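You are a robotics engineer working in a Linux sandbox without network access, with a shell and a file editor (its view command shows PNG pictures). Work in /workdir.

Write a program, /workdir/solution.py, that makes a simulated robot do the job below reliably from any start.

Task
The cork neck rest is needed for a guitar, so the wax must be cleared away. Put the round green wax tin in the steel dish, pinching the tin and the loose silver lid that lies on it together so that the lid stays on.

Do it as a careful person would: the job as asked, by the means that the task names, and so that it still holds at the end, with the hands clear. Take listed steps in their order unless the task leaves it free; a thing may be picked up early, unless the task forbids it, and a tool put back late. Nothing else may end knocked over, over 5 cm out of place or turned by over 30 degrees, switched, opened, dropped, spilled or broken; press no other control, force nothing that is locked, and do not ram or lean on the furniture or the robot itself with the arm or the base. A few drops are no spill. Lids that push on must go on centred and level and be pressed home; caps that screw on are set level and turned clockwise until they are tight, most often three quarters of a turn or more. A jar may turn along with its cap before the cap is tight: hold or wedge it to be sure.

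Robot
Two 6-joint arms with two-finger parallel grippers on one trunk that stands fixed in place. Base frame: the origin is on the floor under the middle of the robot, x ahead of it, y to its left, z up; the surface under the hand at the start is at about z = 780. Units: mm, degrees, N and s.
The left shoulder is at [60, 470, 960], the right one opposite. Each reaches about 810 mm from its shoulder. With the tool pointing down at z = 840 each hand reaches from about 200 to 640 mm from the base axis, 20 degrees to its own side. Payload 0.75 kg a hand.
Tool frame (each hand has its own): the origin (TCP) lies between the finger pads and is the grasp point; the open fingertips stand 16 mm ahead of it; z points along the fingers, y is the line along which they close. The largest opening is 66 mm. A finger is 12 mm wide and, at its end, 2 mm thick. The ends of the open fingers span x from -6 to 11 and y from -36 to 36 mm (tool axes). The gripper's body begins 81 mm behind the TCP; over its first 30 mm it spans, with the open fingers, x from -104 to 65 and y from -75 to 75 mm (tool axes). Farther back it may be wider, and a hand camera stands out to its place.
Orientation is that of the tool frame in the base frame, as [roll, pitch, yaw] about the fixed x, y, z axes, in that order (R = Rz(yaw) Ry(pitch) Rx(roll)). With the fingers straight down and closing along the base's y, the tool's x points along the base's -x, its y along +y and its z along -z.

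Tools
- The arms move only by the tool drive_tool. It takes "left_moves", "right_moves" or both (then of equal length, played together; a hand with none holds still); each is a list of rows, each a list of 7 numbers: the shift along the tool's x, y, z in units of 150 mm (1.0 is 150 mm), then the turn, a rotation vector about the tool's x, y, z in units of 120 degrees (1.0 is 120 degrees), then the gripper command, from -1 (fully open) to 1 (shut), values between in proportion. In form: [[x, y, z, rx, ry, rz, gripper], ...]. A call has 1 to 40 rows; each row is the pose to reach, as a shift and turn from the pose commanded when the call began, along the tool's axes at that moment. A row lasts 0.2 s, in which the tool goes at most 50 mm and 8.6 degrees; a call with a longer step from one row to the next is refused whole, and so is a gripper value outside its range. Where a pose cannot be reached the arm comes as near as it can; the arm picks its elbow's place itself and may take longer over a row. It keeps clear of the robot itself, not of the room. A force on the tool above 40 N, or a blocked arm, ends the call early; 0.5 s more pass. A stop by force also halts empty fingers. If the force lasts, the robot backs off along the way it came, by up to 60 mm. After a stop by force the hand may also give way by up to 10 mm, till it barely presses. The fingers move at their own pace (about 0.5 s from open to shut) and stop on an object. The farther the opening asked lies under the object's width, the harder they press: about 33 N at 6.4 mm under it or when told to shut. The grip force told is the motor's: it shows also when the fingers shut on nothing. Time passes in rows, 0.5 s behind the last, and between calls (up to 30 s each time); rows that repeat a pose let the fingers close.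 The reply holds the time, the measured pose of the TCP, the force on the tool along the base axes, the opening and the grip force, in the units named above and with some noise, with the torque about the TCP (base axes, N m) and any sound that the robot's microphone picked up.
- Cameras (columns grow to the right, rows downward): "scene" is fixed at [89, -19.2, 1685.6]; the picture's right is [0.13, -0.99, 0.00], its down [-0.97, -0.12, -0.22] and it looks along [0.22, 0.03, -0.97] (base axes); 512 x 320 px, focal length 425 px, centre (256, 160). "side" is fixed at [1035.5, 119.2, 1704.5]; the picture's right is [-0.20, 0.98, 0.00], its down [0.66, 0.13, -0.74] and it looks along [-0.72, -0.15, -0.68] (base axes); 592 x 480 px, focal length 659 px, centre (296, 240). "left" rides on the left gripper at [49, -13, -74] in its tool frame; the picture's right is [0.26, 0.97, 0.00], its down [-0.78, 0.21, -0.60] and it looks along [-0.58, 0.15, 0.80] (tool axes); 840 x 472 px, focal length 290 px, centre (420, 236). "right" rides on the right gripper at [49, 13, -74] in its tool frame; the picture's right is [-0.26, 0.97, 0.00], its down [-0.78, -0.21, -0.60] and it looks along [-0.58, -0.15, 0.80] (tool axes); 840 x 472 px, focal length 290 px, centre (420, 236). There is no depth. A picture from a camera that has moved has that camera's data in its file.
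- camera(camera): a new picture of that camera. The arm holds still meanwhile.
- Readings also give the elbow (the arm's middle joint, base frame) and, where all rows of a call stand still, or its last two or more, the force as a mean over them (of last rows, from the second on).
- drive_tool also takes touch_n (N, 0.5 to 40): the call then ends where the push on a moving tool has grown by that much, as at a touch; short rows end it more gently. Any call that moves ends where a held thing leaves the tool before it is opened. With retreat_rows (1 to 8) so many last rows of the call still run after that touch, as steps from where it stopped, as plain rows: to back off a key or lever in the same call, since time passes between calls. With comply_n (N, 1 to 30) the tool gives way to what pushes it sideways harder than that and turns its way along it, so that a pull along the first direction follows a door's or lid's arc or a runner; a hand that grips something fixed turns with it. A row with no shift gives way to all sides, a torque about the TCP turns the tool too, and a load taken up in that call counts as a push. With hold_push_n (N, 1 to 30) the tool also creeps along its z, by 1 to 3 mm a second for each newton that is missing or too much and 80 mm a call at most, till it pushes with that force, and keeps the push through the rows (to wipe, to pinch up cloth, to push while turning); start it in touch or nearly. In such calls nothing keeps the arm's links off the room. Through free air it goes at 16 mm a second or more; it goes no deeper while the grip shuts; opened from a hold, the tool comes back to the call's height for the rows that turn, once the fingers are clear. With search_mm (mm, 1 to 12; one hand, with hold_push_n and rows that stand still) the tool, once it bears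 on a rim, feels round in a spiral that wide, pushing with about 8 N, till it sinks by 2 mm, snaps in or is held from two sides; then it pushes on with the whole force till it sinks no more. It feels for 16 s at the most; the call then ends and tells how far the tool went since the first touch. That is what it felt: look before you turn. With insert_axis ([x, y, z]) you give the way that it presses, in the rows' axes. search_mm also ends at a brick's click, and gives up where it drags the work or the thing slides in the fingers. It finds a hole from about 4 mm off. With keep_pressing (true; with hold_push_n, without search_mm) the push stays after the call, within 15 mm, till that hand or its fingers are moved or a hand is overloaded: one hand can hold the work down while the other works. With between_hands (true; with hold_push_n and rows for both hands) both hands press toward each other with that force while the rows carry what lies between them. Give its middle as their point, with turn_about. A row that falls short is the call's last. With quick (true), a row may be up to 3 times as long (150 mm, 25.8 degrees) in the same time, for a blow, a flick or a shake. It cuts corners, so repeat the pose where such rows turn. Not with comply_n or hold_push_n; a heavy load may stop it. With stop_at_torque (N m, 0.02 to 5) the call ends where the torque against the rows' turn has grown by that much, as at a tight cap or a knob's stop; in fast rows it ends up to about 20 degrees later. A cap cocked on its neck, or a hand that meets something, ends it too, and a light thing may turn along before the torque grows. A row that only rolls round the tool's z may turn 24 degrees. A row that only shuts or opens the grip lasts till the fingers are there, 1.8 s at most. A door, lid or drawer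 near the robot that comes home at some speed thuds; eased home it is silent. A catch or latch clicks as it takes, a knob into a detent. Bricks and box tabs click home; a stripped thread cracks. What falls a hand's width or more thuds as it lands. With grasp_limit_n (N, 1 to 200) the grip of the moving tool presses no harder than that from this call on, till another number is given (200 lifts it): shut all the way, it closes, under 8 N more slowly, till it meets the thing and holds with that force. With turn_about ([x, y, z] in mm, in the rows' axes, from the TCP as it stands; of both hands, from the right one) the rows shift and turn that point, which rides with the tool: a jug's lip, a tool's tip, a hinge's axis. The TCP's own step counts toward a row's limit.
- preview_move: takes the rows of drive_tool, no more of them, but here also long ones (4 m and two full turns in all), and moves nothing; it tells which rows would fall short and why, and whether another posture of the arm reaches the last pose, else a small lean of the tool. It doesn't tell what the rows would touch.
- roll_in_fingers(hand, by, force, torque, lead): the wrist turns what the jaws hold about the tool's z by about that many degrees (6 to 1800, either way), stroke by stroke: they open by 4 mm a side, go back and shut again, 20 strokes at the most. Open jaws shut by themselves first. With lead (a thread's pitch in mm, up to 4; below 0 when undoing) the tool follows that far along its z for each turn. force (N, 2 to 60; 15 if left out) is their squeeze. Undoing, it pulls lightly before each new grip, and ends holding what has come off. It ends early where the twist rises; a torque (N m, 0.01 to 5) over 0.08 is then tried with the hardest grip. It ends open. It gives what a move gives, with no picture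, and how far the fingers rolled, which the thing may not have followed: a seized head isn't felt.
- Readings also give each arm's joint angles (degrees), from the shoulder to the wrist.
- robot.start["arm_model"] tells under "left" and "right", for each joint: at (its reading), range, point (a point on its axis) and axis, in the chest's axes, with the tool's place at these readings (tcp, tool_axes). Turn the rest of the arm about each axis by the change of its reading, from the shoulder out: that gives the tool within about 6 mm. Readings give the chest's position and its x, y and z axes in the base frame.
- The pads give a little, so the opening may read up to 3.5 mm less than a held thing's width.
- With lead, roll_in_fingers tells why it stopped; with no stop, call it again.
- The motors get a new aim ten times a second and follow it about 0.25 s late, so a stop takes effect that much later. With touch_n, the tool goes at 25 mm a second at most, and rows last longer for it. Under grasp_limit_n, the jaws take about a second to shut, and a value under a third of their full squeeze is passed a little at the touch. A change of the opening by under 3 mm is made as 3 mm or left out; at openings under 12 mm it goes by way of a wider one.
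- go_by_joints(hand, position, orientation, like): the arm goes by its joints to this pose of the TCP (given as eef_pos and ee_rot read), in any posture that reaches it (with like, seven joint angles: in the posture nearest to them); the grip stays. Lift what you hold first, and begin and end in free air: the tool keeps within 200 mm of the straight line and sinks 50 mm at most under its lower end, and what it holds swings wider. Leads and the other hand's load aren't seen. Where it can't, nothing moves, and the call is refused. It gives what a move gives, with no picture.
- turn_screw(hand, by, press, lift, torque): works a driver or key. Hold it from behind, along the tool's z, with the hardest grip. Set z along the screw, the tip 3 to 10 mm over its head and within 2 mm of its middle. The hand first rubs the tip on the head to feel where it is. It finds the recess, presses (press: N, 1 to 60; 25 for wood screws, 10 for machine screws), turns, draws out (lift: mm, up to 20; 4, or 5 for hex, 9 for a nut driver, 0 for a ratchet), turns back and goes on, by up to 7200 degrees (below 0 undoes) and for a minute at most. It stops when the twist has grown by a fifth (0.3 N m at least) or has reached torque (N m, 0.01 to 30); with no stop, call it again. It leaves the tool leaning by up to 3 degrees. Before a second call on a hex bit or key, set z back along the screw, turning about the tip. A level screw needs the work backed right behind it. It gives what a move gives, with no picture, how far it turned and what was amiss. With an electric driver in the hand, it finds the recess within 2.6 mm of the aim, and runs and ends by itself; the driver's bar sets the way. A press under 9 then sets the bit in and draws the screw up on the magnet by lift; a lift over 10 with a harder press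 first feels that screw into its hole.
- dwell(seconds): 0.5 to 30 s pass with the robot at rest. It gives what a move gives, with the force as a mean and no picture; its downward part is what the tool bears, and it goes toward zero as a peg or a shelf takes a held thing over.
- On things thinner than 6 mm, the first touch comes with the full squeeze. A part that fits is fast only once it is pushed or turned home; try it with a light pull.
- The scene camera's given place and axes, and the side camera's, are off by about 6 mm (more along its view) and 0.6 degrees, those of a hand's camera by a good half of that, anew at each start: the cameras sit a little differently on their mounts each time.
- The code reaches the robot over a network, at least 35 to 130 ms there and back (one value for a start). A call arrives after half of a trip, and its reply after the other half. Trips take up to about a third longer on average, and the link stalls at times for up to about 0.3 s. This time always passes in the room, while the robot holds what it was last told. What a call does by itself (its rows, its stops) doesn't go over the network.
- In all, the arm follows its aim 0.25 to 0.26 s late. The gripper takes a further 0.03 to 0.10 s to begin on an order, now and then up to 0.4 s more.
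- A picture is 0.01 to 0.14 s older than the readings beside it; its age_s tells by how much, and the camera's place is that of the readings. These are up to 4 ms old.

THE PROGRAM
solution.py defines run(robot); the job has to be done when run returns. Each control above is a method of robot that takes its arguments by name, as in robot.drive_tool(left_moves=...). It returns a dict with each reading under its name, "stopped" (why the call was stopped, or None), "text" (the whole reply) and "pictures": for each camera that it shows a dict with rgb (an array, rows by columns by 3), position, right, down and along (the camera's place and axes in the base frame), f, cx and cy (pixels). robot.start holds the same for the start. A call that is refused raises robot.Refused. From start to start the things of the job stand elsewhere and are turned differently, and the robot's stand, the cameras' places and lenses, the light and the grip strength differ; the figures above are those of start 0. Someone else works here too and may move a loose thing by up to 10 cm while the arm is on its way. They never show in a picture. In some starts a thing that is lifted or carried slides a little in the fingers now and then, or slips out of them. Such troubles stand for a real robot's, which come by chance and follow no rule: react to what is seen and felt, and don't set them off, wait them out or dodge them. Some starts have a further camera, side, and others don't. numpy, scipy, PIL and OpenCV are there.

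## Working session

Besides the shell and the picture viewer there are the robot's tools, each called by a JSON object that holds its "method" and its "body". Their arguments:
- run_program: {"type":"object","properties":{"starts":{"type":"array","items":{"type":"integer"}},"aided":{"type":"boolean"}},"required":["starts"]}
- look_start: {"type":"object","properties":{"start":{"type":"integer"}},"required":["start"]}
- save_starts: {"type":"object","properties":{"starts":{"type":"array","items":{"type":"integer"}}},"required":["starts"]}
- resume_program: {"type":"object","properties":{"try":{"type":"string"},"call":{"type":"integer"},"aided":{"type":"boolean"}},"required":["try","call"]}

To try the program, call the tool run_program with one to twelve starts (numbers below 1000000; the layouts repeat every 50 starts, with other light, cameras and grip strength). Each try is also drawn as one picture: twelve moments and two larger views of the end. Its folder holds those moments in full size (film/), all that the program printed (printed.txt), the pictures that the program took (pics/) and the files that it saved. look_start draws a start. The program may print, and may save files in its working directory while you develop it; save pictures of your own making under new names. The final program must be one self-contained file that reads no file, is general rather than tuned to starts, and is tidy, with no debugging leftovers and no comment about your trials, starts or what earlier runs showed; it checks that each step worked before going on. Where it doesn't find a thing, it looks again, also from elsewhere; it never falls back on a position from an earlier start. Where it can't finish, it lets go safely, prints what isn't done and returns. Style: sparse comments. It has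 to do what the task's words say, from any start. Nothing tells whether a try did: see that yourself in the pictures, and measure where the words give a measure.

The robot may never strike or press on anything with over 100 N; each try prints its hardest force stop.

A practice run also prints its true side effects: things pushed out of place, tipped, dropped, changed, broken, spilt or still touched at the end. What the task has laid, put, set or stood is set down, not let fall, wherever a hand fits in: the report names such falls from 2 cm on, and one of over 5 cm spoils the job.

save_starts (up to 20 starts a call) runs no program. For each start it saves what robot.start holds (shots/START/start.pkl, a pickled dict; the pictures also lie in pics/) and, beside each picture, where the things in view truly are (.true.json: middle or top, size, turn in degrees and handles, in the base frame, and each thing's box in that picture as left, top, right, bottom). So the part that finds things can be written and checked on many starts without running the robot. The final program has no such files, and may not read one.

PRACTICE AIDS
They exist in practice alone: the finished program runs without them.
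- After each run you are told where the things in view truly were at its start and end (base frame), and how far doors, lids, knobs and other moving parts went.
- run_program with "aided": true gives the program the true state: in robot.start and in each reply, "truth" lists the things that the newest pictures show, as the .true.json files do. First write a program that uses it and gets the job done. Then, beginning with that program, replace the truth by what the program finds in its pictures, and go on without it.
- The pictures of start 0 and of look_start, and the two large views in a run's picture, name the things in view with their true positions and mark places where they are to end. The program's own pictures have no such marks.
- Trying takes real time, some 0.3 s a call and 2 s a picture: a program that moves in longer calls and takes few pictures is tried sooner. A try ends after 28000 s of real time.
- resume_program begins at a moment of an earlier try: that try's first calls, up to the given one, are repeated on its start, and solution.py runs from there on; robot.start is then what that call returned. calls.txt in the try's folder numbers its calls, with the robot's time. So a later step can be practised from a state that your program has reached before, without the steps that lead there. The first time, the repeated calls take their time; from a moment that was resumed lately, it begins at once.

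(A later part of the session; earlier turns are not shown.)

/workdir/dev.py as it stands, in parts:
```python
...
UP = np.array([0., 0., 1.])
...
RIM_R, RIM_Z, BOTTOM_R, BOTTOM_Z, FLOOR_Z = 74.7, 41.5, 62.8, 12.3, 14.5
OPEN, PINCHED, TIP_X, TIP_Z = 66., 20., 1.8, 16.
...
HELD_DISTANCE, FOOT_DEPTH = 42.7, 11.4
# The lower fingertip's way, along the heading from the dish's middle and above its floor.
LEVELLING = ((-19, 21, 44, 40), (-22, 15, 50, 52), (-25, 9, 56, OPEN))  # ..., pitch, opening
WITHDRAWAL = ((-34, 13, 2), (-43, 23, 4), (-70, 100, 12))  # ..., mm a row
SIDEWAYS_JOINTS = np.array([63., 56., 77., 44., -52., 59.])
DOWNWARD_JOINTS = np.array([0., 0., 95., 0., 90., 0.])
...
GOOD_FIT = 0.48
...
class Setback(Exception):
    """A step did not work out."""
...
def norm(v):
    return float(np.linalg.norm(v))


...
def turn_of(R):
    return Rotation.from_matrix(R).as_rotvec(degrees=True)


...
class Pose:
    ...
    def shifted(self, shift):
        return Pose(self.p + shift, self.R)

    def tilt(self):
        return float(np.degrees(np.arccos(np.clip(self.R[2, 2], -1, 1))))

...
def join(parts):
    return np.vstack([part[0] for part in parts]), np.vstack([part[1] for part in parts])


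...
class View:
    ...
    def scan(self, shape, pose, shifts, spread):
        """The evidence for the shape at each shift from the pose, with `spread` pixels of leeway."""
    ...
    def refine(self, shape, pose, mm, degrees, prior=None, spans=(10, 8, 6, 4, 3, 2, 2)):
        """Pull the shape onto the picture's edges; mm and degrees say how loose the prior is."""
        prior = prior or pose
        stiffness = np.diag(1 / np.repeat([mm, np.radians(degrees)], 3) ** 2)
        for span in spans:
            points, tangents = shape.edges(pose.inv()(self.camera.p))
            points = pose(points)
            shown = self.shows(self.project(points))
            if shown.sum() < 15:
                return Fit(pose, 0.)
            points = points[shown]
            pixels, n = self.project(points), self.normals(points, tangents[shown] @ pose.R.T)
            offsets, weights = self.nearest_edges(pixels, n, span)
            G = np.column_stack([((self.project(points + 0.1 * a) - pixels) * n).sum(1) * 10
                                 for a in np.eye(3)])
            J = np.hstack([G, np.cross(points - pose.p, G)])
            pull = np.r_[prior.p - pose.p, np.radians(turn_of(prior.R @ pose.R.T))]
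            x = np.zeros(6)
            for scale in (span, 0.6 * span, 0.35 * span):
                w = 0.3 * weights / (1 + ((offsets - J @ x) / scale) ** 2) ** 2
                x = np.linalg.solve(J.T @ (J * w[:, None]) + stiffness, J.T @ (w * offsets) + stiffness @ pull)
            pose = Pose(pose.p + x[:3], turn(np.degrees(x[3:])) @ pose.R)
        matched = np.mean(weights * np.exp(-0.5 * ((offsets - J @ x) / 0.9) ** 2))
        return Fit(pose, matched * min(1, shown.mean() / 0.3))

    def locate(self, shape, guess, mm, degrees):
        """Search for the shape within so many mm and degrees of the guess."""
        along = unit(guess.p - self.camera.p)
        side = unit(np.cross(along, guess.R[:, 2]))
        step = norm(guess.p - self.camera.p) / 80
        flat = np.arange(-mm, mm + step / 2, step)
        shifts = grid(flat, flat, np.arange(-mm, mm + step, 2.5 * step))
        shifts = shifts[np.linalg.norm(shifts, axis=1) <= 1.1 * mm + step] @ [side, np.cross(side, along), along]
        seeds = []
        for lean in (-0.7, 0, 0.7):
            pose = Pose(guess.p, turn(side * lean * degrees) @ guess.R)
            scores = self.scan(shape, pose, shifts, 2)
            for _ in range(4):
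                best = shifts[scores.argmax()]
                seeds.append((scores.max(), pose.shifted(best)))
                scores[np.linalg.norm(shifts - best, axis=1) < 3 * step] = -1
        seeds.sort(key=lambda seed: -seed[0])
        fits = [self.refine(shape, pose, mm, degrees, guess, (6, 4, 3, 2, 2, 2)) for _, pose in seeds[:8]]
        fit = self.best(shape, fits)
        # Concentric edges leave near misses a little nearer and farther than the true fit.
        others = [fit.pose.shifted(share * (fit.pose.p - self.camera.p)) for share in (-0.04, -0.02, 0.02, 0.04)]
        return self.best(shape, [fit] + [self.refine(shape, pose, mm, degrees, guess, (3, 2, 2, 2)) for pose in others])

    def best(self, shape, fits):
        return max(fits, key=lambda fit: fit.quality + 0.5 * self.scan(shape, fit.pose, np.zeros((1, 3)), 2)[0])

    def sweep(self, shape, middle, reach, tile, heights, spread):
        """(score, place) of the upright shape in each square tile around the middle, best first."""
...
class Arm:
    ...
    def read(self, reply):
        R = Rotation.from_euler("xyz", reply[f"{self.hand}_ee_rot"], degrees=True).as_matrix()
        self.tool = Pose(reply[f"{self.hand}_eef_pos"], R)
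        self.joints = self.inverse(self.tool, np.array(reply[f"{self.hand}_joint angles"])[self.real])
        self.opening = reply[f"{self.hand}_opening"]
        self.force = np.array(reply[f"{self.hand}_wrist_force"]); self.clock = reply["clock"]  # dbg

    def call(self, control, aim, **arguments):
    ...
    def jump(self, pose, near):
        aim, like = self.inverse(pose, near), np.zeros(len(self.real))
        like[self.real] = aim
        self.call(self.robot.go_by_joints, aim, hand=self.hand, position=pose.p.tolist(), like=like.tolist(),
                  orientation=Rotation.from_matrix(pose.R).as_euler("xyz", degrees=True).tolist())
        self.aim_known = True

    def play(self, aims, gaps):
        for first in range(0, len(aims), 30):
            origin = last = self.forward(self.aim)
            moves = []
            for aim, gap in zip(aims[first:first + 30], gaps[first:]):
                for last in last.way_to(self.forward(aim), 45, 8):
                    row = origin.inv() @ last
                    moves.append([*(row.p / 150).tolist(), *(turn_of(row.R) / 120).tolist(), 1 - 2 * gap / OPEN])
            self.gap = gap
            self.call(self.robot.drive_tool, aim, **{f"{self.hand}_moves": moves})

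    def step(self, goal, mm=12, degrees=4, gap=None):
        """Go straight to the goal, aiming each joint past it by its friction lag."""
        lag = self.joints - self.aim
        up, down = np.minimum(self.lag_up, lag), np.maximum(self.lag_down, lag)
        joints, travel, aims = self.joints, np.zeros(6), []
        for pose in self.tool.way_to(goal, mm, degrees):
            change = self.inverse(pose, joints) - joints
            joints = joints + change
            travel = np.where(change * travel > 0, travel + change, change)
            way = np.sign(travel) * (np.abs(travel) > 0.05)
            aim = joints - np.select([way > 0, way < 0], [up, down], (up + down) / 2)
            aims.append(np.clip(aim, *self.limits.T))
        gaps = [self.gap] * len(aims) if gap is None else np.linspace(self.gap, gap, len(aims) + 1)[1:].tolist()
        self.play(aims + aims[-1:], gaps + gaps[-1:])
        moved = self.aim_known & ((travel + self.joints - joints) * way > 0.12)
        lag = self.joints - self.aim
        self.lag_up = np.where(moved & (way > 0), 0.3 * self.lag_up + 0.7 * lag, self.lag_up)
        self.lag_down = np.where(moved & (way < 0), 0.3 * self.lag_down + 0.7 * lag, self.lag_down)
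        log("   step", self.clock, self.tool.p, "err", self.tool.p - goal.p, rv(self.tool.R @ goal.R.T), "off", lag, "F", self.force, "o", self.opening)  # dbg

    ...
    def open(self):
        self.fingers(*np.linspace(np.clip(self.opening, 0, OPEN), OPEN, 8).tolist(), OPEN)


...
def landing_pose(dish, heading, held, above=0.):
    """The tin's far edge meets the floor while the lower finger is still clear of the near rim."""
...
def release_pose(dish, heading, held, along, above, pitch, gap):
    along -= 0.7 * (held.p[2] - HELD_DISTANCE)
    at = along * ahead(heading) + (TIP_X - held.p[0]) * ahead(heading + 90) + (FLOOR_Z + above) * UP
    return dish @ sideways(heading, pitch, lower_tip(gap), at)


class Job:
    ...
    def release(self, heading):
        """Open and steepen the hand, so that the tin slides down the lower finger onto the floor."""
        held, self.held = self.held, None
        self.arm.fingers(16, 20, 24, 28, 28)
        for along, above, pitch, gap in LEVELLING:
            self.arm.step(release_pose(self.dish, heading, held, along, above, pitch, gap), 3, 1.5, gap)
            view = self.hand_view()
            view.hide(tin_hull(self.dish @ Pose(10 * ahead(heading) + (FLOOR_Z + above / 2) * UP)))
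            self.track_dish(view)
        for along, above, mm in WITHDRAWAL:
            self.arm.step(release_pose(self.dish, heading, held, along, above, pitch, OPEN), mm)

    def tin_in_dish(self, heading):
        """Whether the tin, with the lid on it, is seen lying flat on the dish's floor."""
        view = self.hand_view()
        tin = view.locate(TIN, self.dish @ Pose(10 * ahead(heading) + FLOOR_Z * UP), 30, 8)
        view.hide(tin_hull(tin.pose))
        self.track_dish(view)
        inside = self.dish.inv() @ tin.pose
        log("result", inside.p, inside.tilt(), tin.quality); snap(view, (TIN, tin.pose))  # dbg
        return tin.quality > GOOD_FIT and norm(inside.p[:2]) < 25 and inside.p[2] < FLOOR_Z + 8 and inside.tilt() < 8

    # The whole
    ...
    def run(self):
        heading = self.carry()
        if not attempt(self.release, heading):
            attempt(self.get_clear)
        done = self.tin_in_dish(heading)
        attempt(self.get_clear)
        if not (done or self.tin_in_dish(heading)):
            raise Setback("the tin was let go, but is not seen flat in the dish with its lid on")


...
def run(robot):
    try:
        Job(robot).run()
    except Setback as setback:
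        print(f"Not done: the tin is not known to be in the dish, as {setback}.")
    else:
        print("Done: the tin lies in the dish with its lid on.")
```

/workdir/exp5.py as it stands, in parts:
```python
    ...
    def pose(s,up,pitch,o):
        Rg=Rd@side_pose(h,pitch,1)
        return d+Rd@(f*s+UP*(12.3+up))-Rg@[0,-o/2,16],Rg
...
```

```bash
cd /workdir && grep -v "snap\|room\|^held" runs/017_start59/log.txt | cut -c1-110 | (head -24; echo ...; tail -14); diff <(sed -n 1,2000p dev.py) solution.py | head -30
```

```text
spot scene 0.92 [492. -72. 780.]
spot side 0.85 [465. -93. 780.]
spot scene 1.0 [492. -72. 780.]
spot side 0.91 [465. -93. 780.]
spot scene 1.1 [468. 111. 864.]
spot side 1.48 [441.  93. 864.]
spot scene 1.1 [468. 111. 864.]
spot side 1.48 [441.  93. 864.]
   step 17.3 [315.8  58.3 952.3] err [ 0.37 -1.05 -1.7 ] [-0.22  0.05 -0.1 ] off [-0.22  0.27  0.04  0.5   0.3
mount [ 47.71  14.69 -72.91] 0.54
survey [8.96 2.3  2.35] [-1.84 -1.37 -0.  ] 0.71
rest [ -0.99   0.85 -82.72] [-0.66 -3.76  1.33] 0.71
heading 15 8
   step 25.9 [371.7  71.  871.6] err [ 1.24  0.6  -1.22] [-0.12  0.21  0.01] off [ 0.04  0.46  0.52  0.67  0.2
track [-1.62  3.23  0.96] 0.71 0.71 [ 0.96  0.75 83.61] tip [-62.18 -21.74  76.9 ]
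   step 28.6 [398.3  82.6 877.2] err [ 0.11 -0.87 -0.5 ] [-0.25 -0.1  -0.12] off [ 0.07  0.43  0.72  0.08 -0.0
track [-0.08 -0.82 -0.6 ] 0.7 0.74 [ 0.05  0.26 83.42] tip [-35.97 -10.5   81.44]
   step 31.0 [406.2  85.1 877.9] err [-0.64 -0.06  0.03] [0.27 0.07 0.04] off [ 0.12  0.32  0.93 -0.03 -0.01  
track [-0.21 -0.1  -0.14] 0.69 0.74 [-0.12  0.07 83.43] tip [-28.49  -7.97  82.09]
   fingers 34.8 [407.5  85.8 877.5] 19.6
   step 38.1 [405.1  84.4 898.4] err [-1.1 -0.7 -9.5] [-1.08  0.54 -0.13] off [-0.07  3.42 -0.18  0.65 -0.04 -
   step 40.2 [406.2  85.8 964.8] err [0.  0.7 1.9] [ 0.17 -0.26  0.21] off [0.1  3.32 0.87 0.08 0.06 0.25] F [
   step 44.0 [432.9 -84.6 959.8] err [-0.56  0.55  4.8 ] [ 0.52 -0.5  -0.16] off [ 0.3   2.94 -0.19  0.53 -0.4
hover 12.66 [-18.35 -21.06   5.99] [-2.03 -0.8  -0.01] 0.0
...
845a846,858
> _search = View.search
> def search(self, shape, place):
>     fit = _search(self, shape, place)
>     return Fit(fit.pose, 0.) if shape is DISH else fit
> View.search = search
> _spot = Job.spot
> N = [0]
> def spot(self, shape, height, least):
>     N[0] += 1
>     return _spot(self, shape, height, 9 if N[0] <= 3 else least)
> Job.spot = spot
> ATTEMPTS = 2
> 
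```

View /workdir/runs/017_start59/film.png

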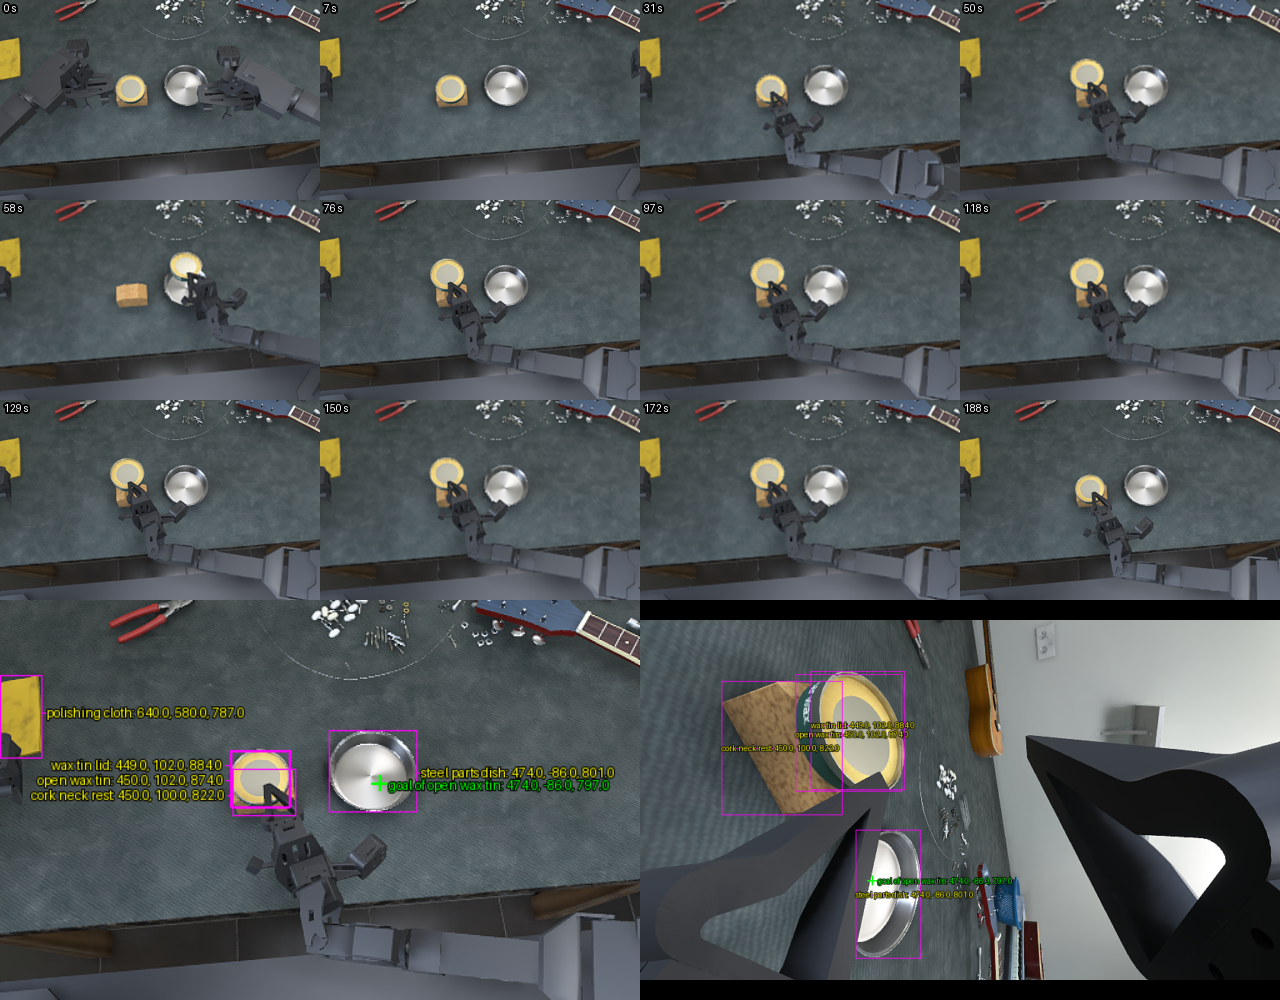

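```bash
cd /workdir && python - <<'E'
s=open('dev.py').read()
def rep(a,b):
    global s
    assert s.count(a)==1,(s.count(a),a)
    s=s.replace(a,b)
rep(s[s.index("# The lower fingertip's way"):s.index("SIDEWAYS_JOINTS =")],
'''# Release stages: the lower fingertip's place along the heading from the dish's middle,
# its height over the dish's floor, the hand's pitch and the opening.
LEVELLING = ((-19, 21, 44, 40), (-22, 15, 50, 52), (-25, 9, 56, OPEN))
WITHDRAWAL = ((-34, 13, 56, OPEN), (-43, 23, 56, OPEN), (-70, 100, 56, OPEN))
''')
rep('''        for along, above, mm in WITHDRAWAL:
            self.arm.step(release_pose(self.dish, heading, held, along, above, pitch, OPEN), mm)
''','''        for stage, mm in zip(WITHDRAWAL, (2, 4, 12)):
            self.arm.step(release_pose(self.dish, heading, held, *stage), mm)
''')
rep('''        return tin.quality > GOOD_FIT and norm(inside.p[:2]) < 25 and inside.p[2] < FLOOR_Z + 8 and inside.tilt() < 8
''','''        on_floor = norm(inside.p[:2]) < 25 and inside.p[2] < FLOOR_Z + 8 and inside.tilt() < 8
        return tin.quality > GOOD_FIT and on_floor
''')
rep('''        shifts = shifts[np.linalg.norm(shifts, axis=1) <= 1.1 * mm + step] @ [side, np.cross(side, along), along]
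''','''        shifts = shifts[np.linalg.norm(shifts, axis=1) <= 1.1 * mm + step]
        shifts = shifts @ [side, np.cross(side, along), along]
''')
rep('''        others = [fit.pose.shifted(share * (fit.pose.p - self.camera.p)) for share in (-0.04, -0.02, 0.02, 0.04)]
        return self.best(shape, [fit] + [self.refine(shape, pose, mm, degrees, guess, (3, 2, 2, 2)) for pose in others])
''','''        ray = fit.pose.p - self.camera.p
        others = [self.refine(shape, fit.pose.shifted(share * ray), mm, degrees, guess, (3, 2, 2, 2))
                  for share in (-0.04, -0.02, 0.02, 0.04)]
        return self.best(shape, [fit] + others)
''')
rep('''        return max(fits, key=lambda fit: fit.quality + 0.5 * self.scan(shape, fit.pose, np.zeros((1, 3)), 2)[0])
''','''        unmoved = np.zeros((1, 3))
        return max(fits, key=lambda fit: fit.quality + 0.5 * self.scan(shape, fit.pose, unmoved, 2)[0])
''')
rep('''                x = np.linalg.solve(J.T @ (J * w[:, None]) + stiffness, J.T @ (w * offsets) + stiffness @ pull)
''','''                x = np.linalg.solve(J.T @ (J * w[:, None]) + stiffness,
                                    J.T @ (w * offsets) + stiffness @ pull)
''')
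rep('''                    moves.append([*(row.p / 150).tolist(), *(turn_of(row.R) / 120).tolist(), 1 - 2 * gap / OPEN])
''','''                    moves.append(np.r_[row.p / 150, turn_of(row.R) / 120, 1 - 2 * gap / OPEN].tolist())
''')
rep('''        gaps = [self.gap] * len(aims) if gap is None else np.linspace(self.gap, gap, len(aims) + 1)[1:].tolist()
''','''        gaps = np.linspace(self.gap, self.gap if gap is None else gap, len(aims) + 1)[1:].tolist()
''')
rep('''        self.call(self.robot.go_by_joints, aim, hand=self.hand, position=pose.p.tolist(), like=like.tolist(),
                  orientation=Rotation.from_matrix(pose.R).as_euler("xyz", degrees=True).tolist())
''','''        angles = Rotation.from_matrix(pose.R).as_euler("xyz", degrees=True)
        self.call(self.robot.go_by_joints, aim, hand=self.hand, position=pose.p.tolist(),
                  orientation=angles.tolist(), like=like.tolist())
''')
rep('''            raise Setback("the tin was let go, but is not seen flat in the dish with its lid on")
''','''            raise Setback("it was let go there, but is not seen lying flat with its lid on")
''')
rep('''        print(f"Not done: the tin is not known to be in the dish, as {setback}.")
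''','''        print(f"Not done: putting the tin in the dish; {setback}.")
''')
open('dev.py','w').write(s)
E
cat > build.py <<'E'
import re
s=''.join(l for l in open('dev.py') if not l.rstrip().endswith('# dbg'))
s=re.sub(r'\n+(?=class Setback)','\n\n\n',s)
open('solution.py','w').write(s)
E
python build.py; python -m pyflakes solution.py 2>&1 | head; python -m pycodestyle --max-line-length=110 solution.py 2>&1 | head -5
python -c "import solution"; grep -nE "dbg|\blog\(|snap\(|FAKE|open\(|LOG|rv\(" solution.py; awk 'length>108{print FILENAME": "FNR": "length}' solution.py; wc -l solution.py; sed -n 1,60p solution.py; sed -n '/^# The job/,$p' solution.py
```

```text
python3.13: No module named pyflakes
python3.13: No module named pycodestyle
246:        r, g, b = cv2.split(np.log(smooth + 12))
522:    def open(self):
773:                arm.open()
781:            arm.open()
830 solution.py
"""Put the wax tin in the steel dish, pinching the tin and its loose lid together.

The fixed cameras give rough places. The right hand's camera then fits edge models of the
things, and the hand moves relative to those fits. Units are mm and degrees.
"""
from collections import namedtuple

import cv2
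import numpy as np
from scipy.optimize import least_squares
from scipy.spatial.transform import Rotation

UP = np.array([0., 0., 1.])
TABLE = 780.
PLATFORM_FRONT, PLATFORM_TOP = 180., 833.

TIN_R, FOOT_R, LID_R, DISC_R = 45.2, 43., 46.5, 32.2
LID_BOTTOM, DISC_Z, LID_TOP = 16.5, 17.1, 24.5
REST_HALF_WIDTH, REST_HALF_LENGTH, REST_HALF_TOP = 25., 50., 26.6
REST_SHOULDER, REST_HEIGHT = 66.3, 84.
RIM_R, RIM_Z, BOTTOM_R, BOTTOM_Z, FLOOR_Z = 74.7, 41.5, 62.8, 12.3, 14.5

OPEN, PINCHED, TIP_X, TIP_Z = 66., 20., 1.8, 16.
PINCH_PITCH, LANDING_TILT = 12., 25.
HELD_DISTANCE, FOOT_DEPTH = 42.7, 11.4
# Release stages: the lower fingertip's place along the heading from the dish's middle,
# its height over the dish's floor, the hand's pitch and the opening.
LEVELLING = ((-19, 21, 44, 40), (-22, 15, 50, 52), (-25, 9, 56, OPEN))
WITHDRAWAL = ((-34, 13, 56, OPEN), (-43, 23, 56, OPEN), (-70, 100, 56, OPEN))
SIDEWAYS_JOINTS = np.array([63., 56., 77., 44., -52., 59.])
DOWNWARD_JOINTS = np.array([0., 0., 95., 0., 90., 0.])
RAIL_CORNERS = np.array([[x, -75., z] for x in (-35, 35) for z in (-81, -111)])
FINGER_EDGES = np.array([
    [[7.0, 32.9, 15.0], [-3.3, 33.2, 15.1]], [[-3.2, 33.6, 8.9], [-27.8, 40.2, -61.1]],
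    [[9.5, 37.4, 10.5], [20.4, 59.6, -42.4]], [[0.9, 35.3, -6.9], [-17.2, 40.1, -57.8]],
    [[3.2, 35.1, -5.9], [11.7, 39.3, -48.1]], [[9.8, 33.7, 9.6], [17.6, 37.9, -30.8]]])
FINGER_HULLS = np.array([
    [[8, 33, 16], [-4, 33, 16], [8.5, 35.5, 16], [-4, 35.5, 16],
     [-30, 41, -66], [20.5, 60, -42], [20, 39, -42], [20, 41, -66]],
    [[19, 39, -38], [20, 60, -42], [27, 40, -50], [27, 62, -51],
     [31, 41, -60], [31, 63, -60], [0, 41, -66], [20, 63, -70]]])

WARM, GREEN, BRIGHT = 8, 9, 10
GOOD_FIT = 0.48
ATTEMPTS = 5


class Setback(Exception):
    """A step did not work out."""


# Geometry

def norm(v):
    return float(np.linalg.norm(v))


def unit(v):
    return np.asarray(v, float) / norm(v)

# The job

def platform_clearance(tool):
    rail = tool(RAIL_CORNERS)
    return np.maximum(rail[:, 0] - PLATFORM_FRONT, rail[:, 2] - PLATFORM_TOP).min()


def pinch_pose(tin, rest, heading, back=0.):
    """The lower finger goes under the overhanging tin, to just short of the neck rest."""
    centre, way = rest.inv()(tin.p), ahead(heading)
    short = (REST_HALF_WIDTH + 2 + 6 * abs(way[1]) + centre[0]) / way[0]
    tip = centre - (max(short, 24) + back) * way - 1.7 * UP
    return rest @ sideways(heading, PINCH_PITCH, lower_tip(PINCHED), tip)


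def hover_pose(dish, heading):
    return sideways(heading, 20, at=dish.p - 60 * ahead(heading) + 175 * UP)


def landing_pose(dish, heading, held, above=0.):
    """The tin's far edge meets the floor while the lower finger is still clear of the near rim."""
    raised = max(PINCH_PITCH, np.degrees(-np.arcsin(held.R[2, 2])))
    near_edge = np.array([held.p[0], -FOOT_DEPTH, held.p[2] - FOOT_R * np.cos(np.radians(raised))])
    far_edge = near_edge + 2 * FOOT_R * turn([-raised, 0, 0])[:, 2]
    at = (50 - 0.1 * above) * ahead(heading) + (FLOOR_Z + above) * UP
    return dish @ sideways(heading, LANDING_TILT + raised, far_edge, at)


def release_pose(dish, heading, held, along, above, pitch, gap):
    along -= 0.7 * (held.p[2] - HELD_DISTANCE)
    at = along * ahead(heading) + (TIP_X - held.p[0]) * ahead(heading + 90) + (FLOOR_Z + above) * UP
    return dish @ sideways(heading, pitch, lower_tip(gap), at)


class Job:
    def __init__(self, robot):
        self.robot = robot
        self.left, self.arm = Arm(robot, "left"), Arm(robot, "right")
        self.fixed = [name for name in ("scene", "side") if name in robot.start["pictures"]]
        self.mount = Fit(HAND_CAMERA, 0.)
        self.seen_from = self.taken_at = self.dish = self.held = None

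    # Looking

    def hand_view(self):
        picture = self.robot.camera(camera="right")["pictures"]["right"]
        self.seen_from = camera_pose(picture) @ HAND_CAMERA.inv()
        if self.mount.quality < GOOD_FIT and self.arm.opening > OPEN - 3:
            self.mount = max(self.mount, camera_mount(picture, self.arm.opening), key=quality)
        view = View(picture, self.seen_from @ self.mount.pose)
        for hull in both_fingers(FINGER_HULLS, self.arm.opening):
            view.hide(self.seen_from(hull))
        return view

    def spot(self, shape, height, least):
        """The rough place of a thing from the fixed cameras, with the arm moved away if need be."""
        found = []
        for name in self.fixed + [None] + self.fixed:
            if name is None:
                self.clear_view()
                continue
            view = View(self.robot.camera(camera=name)["pictures"][name])
            found.append(view.sweep(shape, np.array([480, 0, height]), (3, 4), 84, [0], 1)[0])
            if found[-1][0] > least:
                break
        return max(found, key=lambda entry: entry[0])[1]

    def clear_view(self):
        if self.held:
            self.arm.move(self.taken_at.shifted(110 * UP), 15, mm=15)
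        else:
            self.stand_aside(self.arm, -1)

    @staticmethod
    def stand_aside(arm, side):
        arm.jump(Pose([380, 420 * side, 1060], turn([0, 180, 0])), DOWNWARD_JOINTS)

    def radial(self, place):
        return bearing(place - self.arm.pivots[0])

    # Taking the tin

    def survey(self, place):
        """The poses of the tin and of the neck rest, seen from above and in front of them."""
        for _ in range(4):
            heading = max(15, self.radial(place) - 42)
            goal = sideways(heading, PINCH_PITCH, at=place - 130 * ahead(heading) + 90 * UP)
            if self.arm.joints[4] > 0:
                self.arm.jump(goal.shifted(70 * UP), SIDEWAYS_JOINTS)
            self.arm.move(goal, 10, mm=15)
            view = self.hand_view()
            tin = view.search(TIN, place)
            if tin.quality < GOOD_FIT:
                raise Setback("the tin was not found")
            shift, place = norm(tin.pose.p - place), tin.pose.p
            if shift < 15:
                break
        view.hide(tin_hull(tin.pose))
        yaw = bearing(tin.pose.R[:, 0])
        under = [tin.pose @ Pose(-REST_HEIGHT * UP, turn(UP * (a - yaw))) for a in range(-60, 61, 5)]
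        shifts = grid(np.arange(-12, 13, 2.), np.arange(-12, 13, 2.), [0.])
        scores = np.array([view.scan(REST, pose, shifts, 2) for pose in under])
        seeds = [under[k].shifted(shifts[scores[k].argmax()]) for k in np.argsort(-scores.max(1))[:4]]
        rest = max((view.refine(REST, pose, 4, 3) for pose in seeds), key=quality)
        if rest.quality < 0.8 * GOOD_FIT:
            raise Setback("the tin was not found on the neck rest")
        return tin, rest

    def approach(self, tin, rest):
        """Slide the open fingers over and under the tin's edge, looking again after each step."""
        def room(heading):
            poses = [pinch_pose(tin.pose, rest.pose, heading, back) for back in (35, 0)]
            return min(8, self.arm.slack(poses), platform_clearance(poses[0]) + 5)

        heading = max((15, 20, 10, 25, 5, 30, 0, -10, -20), key=room)
        if room(heading) < 0.5:
            raise Setback("the tin is out of reach")
        least = 0.72 * (tin.quality + rest.quality)
        for back in (35, 8, 0, 0, 0):
            self.arm.move(pinch_pose(tin.pose, rest.pose, heading, back), 2 if back else 1.2, mm=8)
            view, before = self.hand_view(), tin.pose.p
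            tin = view.locate(TIN, tin.pose, 14, 3)
            view.hide(tin_hull(tin.pose))
            rest = view.refine(REST, rest.pose.shifted(tin.pose.p - before), 4, 2)
            if tin.quality + rest.quality < least:
                raise Setback("the tin was lost from sight")
            miss = norm(pinch_pose(tin.pose, rest.pose, heading).p - self.seen_from.p)
            if miss < 2:
                break
        if miss > 5:
            raise Setback("the fingers did not get to the tin")
        return tin.pose

    def pick(self):
        if self.left.tool.p[1] < 400:
            self.stand_aside(self.left, 1)
        self.dish = Pose(self.spot(DISH, TABLE, 0.72))
        tin = self.approach(*self.survey(self.spot(TIN, TABLE + REST_HEIGHT, 0.65)))
        self.taken_at = self.arm.tool
        self.arm.fingers(55, 45, 38, 32, 28, 24, 20, 0, 0)
        self.held = self.taken_at.inv() @ tin
        self.check_hold()
        if self.held.p[2] > HELD_DISTANCE + 7:
            self.held = None
            raise Setback("the pinch is too near the tin's edge")
        self.arm.move(self.taken_at.shifted(30 * UP), 15, mm=5)
        self.arm.move(self.taken_at.shifted(85 * UP), 15)

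    def pinching(self):
        return self.arm.gap == 0 and PINCHED - 5 < self.arm.opening < PINCHED + 7

    def check_hold(self):
        """See how the tin now lies in the fingers; gives the view with the tin masked."""
        if not self.pinching():
            raise Setback("the tin and its lid are not between the fingers")
        view = self.hand_view()
        fit = view.locate(TIN, self.seen_from @ self.held, 12, 8)
        if fit.quality > GOOD_FIT:
            self.held = self.seen_from.inv() @ fit.pose
        view.hide(tin_hull(self.seen_from @ self.held))
        return view

    # Setting it down

    def choose_heading(self):
        tried = {}
        for offset in (-30, -22, -40, 60, 70, 50, -12):
            heading = self.radial(self.dish.p) + offset
            landing = landing_pose(self.dish, heading, self.held)
            poses = [hover_pose(self.dish, heading), landing,
                     release_pose(self.dish, heading, self.held, *LEVELLING[-1])]
            tried[heading] = min(self.arm.slack(poses), (platform_clearance(landing) - 15) / 2)
            if tried[heading] > 6:
                break
        return max(tried, key=tried.get)

    def hover(self):
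        """Carry the tin to above the dish, following the dish if it is seen elsewhere."""
        shift = np.inf
        for _ in range(6):
            if shift > 45:
                heading = self.choose_heading()
            self.arm.move(hover_pose(self.dish, heading), 10, mm=15)
            view = self.check_hold()
            fit = view.search(DISH, self.dish.p)
            if fit.quality < GOOD_FIT:
                self.clear_view()
                shift, self.dish = np.inf, Pose(self.spot(DISH, TABLE, 0.72))
                continue
            shift, self.dish = norm(fit.pose.p - self.dish.p), fit.pose
            if shift < 20:
                return heading
        raise Setback("the dish was not found")

    def track_dish(self, view):
        """Correct the dish's pose by a little; gives how well it was seen, or zero."""
        fit = max(view.refine(DISH, self.dish, 5, 1.5), view.locate(DISH, self.dish, 14, 2), key=quality)
        change = self.dish.inv() @ fit.pose
        if fit.quality < GOOD_FIT or norm(change.p) > 22 or change.tilt() > 5:
            return 0.
        self.dish = fit.pose
        return fit.quality

    def lower(self, heading):
        for above, within, mm in ((60, 8, 8), (20, 4, 8), (0, 2, 4), (0, 2, 4)):
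            self.arm.move(landing_pose(self.dish, heading, self.held, above), within, mm)
            view = self.check_hold()
            seen = self.track_dish(view)
            if not seen:
                raise Setback("the dish was lost from sight")
            if above == 60:
                rival = view.search(DISH, self.dish.p)
                if rival.quality > seen and norm(rival.pose.p - self.dish.p) > 30:
                    raise Setback("the dish has moved")
            if norm(landing_pose(self.dish, heading, self.held).p - self.seen_from.p) < 3.5:
                return

    def release(self, heading):
        """Open and steepen the hand, so that the tin slides down the lower finger onto the floor."""
        held, self.held = self.held, None
        self.arm.fingers(16, 20, 24, 28, 28)
        for along, above, pitch, gap in LEVELLING:
            self.arm.step(release_pose(self.dish, heading, held, along, above, pitch, gap), 3, 1.5, gap)
            view = self.hand_view()
            view.hide(tin_hull(self.dish @ Pose(10 * ahead(heading) + (FLOOR_Z + above / 2) * UP)))
            self.track_dish(view)
        for stage, mm in zip(WITHDRAWAL, (2, 4, 12)):
            self.arm.step(release_pose(self.dish, heading, held, *stage), mm)

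    def tin_in_dish(self, heading):
        """Whether the tin, with the lid on it, is seen lying flat on the dish's floor."""
        view = self.hand_view()
        tin = view.locate(TIN, self.dish @ Pose(10 * ahead(heading) + FLOOR_Z * UP), 30, 8)
        view.hide(tin_hull(tin.pose))
        self.track_dish(view)
        inside = self.dish.inv() @ tin.pose
        on_floor = norm(inside.p[:2]) < 25 and inside.p[2] < FLOOR_Z + 8 and inside.tilt() < 8
        return tin.quality > GOOD_FIT and on_floor

    # The whole

    def get_clear(self):
        """Let go, unless the pinch is sound, then back out and rise into free air."""
        arm = self.arm
        if not (self.held and self.pinching()):
            self.held = None
            if 3 < arm.opening < OPEN - 3:
                arm.open()
            if arm.tool.p[2] < TABLE + 140:
                arm.step(arm.tool @ Pose([0, 0, -45]), 6)
        if arm.tool.p[2] < TABLE + 190:
            arm.step(Pose([*arm.tool.p[:2], TABLE + 200], arm.tool.R))
        if not arm.aim_known:
            arm.jump(arm.tool.shifted(10 * UP), arm.joints)
        if not self.held and arm.gap < OPEN:
            arm.open()

    def put_back(self):
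        self.arm.move(self.taken_at.shifted(85 * UP), 15)
        self.arm.move(self.taken_at, 3, mm=5)
        self.held = None
        self.get_clear()

    def carry(self):
        """Bring the tin to where it touches the dish's floor; gives the hand's heading."""
        for _ in range(ATTEMPTS):
            try:
                if not self.held:
                    self.pick()
                heading = self.hover()
                self.lower(heading)
                return heading
            except Setback as setback:
                trouble = setback
                attempt(self.get_clear)
        if self.held:
            attempt(self.put_back)
        raise trouble

    def run(self):
        heading = self.carry()
        if not attempt(self.release, heading):
            attempt(self.get_clear)
        done = self.tin_in_dish(heading)
        attempt(self.get_clear)
        if not (done or self.tin_in_dish(heading)):
            raise Setback("it was let go there, but is not seen lying flat with its lid on")


def attempt(action, *arguments):
    try:
        action(*arguments)
    except Setback as setback:
        print(f"Trouble on the way: {setback}.")
        return False
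    return True


def run(robot):
    try:
        Job(robot).run()
    except Setback as setback:
        print(f"Not done: putting the tin in the dish; {setback}.")
    else:
        print("Done: the tin lies in the dish with its lid on.")
```

```bash
cd /workdir && python - <<'E'
s=open('dev.py').read()
def rep(a,b,n=1):
    global s
    assert s.count(a)==n,(s.count(a),a)
    s=s.replace(a,b)
rep("    def open(self):","    def spread_fingers(self):")
rep("arm.open()","arm.spread_fingers()",2)
rep("TABLE = 780.\n","TABLE = 780.\nWORKSPACE_MIDDLE = np.array([480., 0., 0.])\n")
rep("view.sweep(shape, np.array([480, 0, height]), (3, 4), 84, [0], 1)","view.sweep(shape, WORKSPACE_MIDDLE + height * UP, (3, 4), 84, [0], 1)")
rep('''            if norm(landing_pose(self.dish, heading, self.held).p - self.seen_from.p) < 3.5:
                return
''','''            miss = norm(landing_pose(self.dish, heading, self.held).p - self.seen_from.p)
            if miss < 3.5:
                break
        if miss > 9:
            raise Setback("the tin did not get down to the dish's floor")
''')
rep('''                trouble = setback
                attempt(self.get_clear)
''','''                report(setback)
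                trouble = setback
                attempt(self.get_clear)
''')
rep('''def attempt(action, *arguments):
    try:
        action(*arguments)
    except Setback as setback:
        print(f"Trouble on the way: {setback}.")
''','''def report(setback):
    print(f"Trouble on the way: {setback}.")


def attempt(action, *arguments):
    try:
        action(*arguments)
    except Setback as setback:
        report(setback)
''')
rep("RAIL_CORNERS = ","# The gripper's body and fingers in tool axes, with the fingers open.\nRAIL_CORNERS = ")
open('dev.py','w').write(s)
E
python build.py; python - <<'E'
import ast,builtins,sys
src=open('/workdir/solution.py').read(); t=ast.parse(src)
loads={n.id for n in ast.walk(t) if isinstance(n,ast.Name) and isinstance(n.ctx,ast.Load)}
stores={n.id for n in ast.walk(t) if isinstance(n,ast.Name) and isinstance(n.ctx,ast.Store)}
stores|={n.name for n in ast.walk(t) if isinstance(n,(ast.FunctionDef,ast.ClassDef))}|{n.arg for n in ast.walk(t) if isinstance(n,ast.arg)}
stores|={(a.asname or a.name) for n in ast.walk(t) if isinstance(n,(ast.Import,ast.ImportFrom)) for a in n.names}|{n.name for n in ast.walk(t) if isinstance(n,ast.ExceptHandler)}
attrs={n.attr for n in ast.walk(t) if isinstance(n,ast.Attribute)}
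print('undefined',loads-stores-set(dir(builtins))); print('unused',stores-loads-attrs)
E
grep -nE "dbg|snap\(|FAKE|open\(|LOG|rv\(" solution.py; awk 'length>108' solution.py; md5sum solution.py
```

```text
undefined set()
unused {'__init__', '_', '__call__', '__matmul__'}
2b4927ff5a116cc737c8a8b9a364e815  solution.py
```

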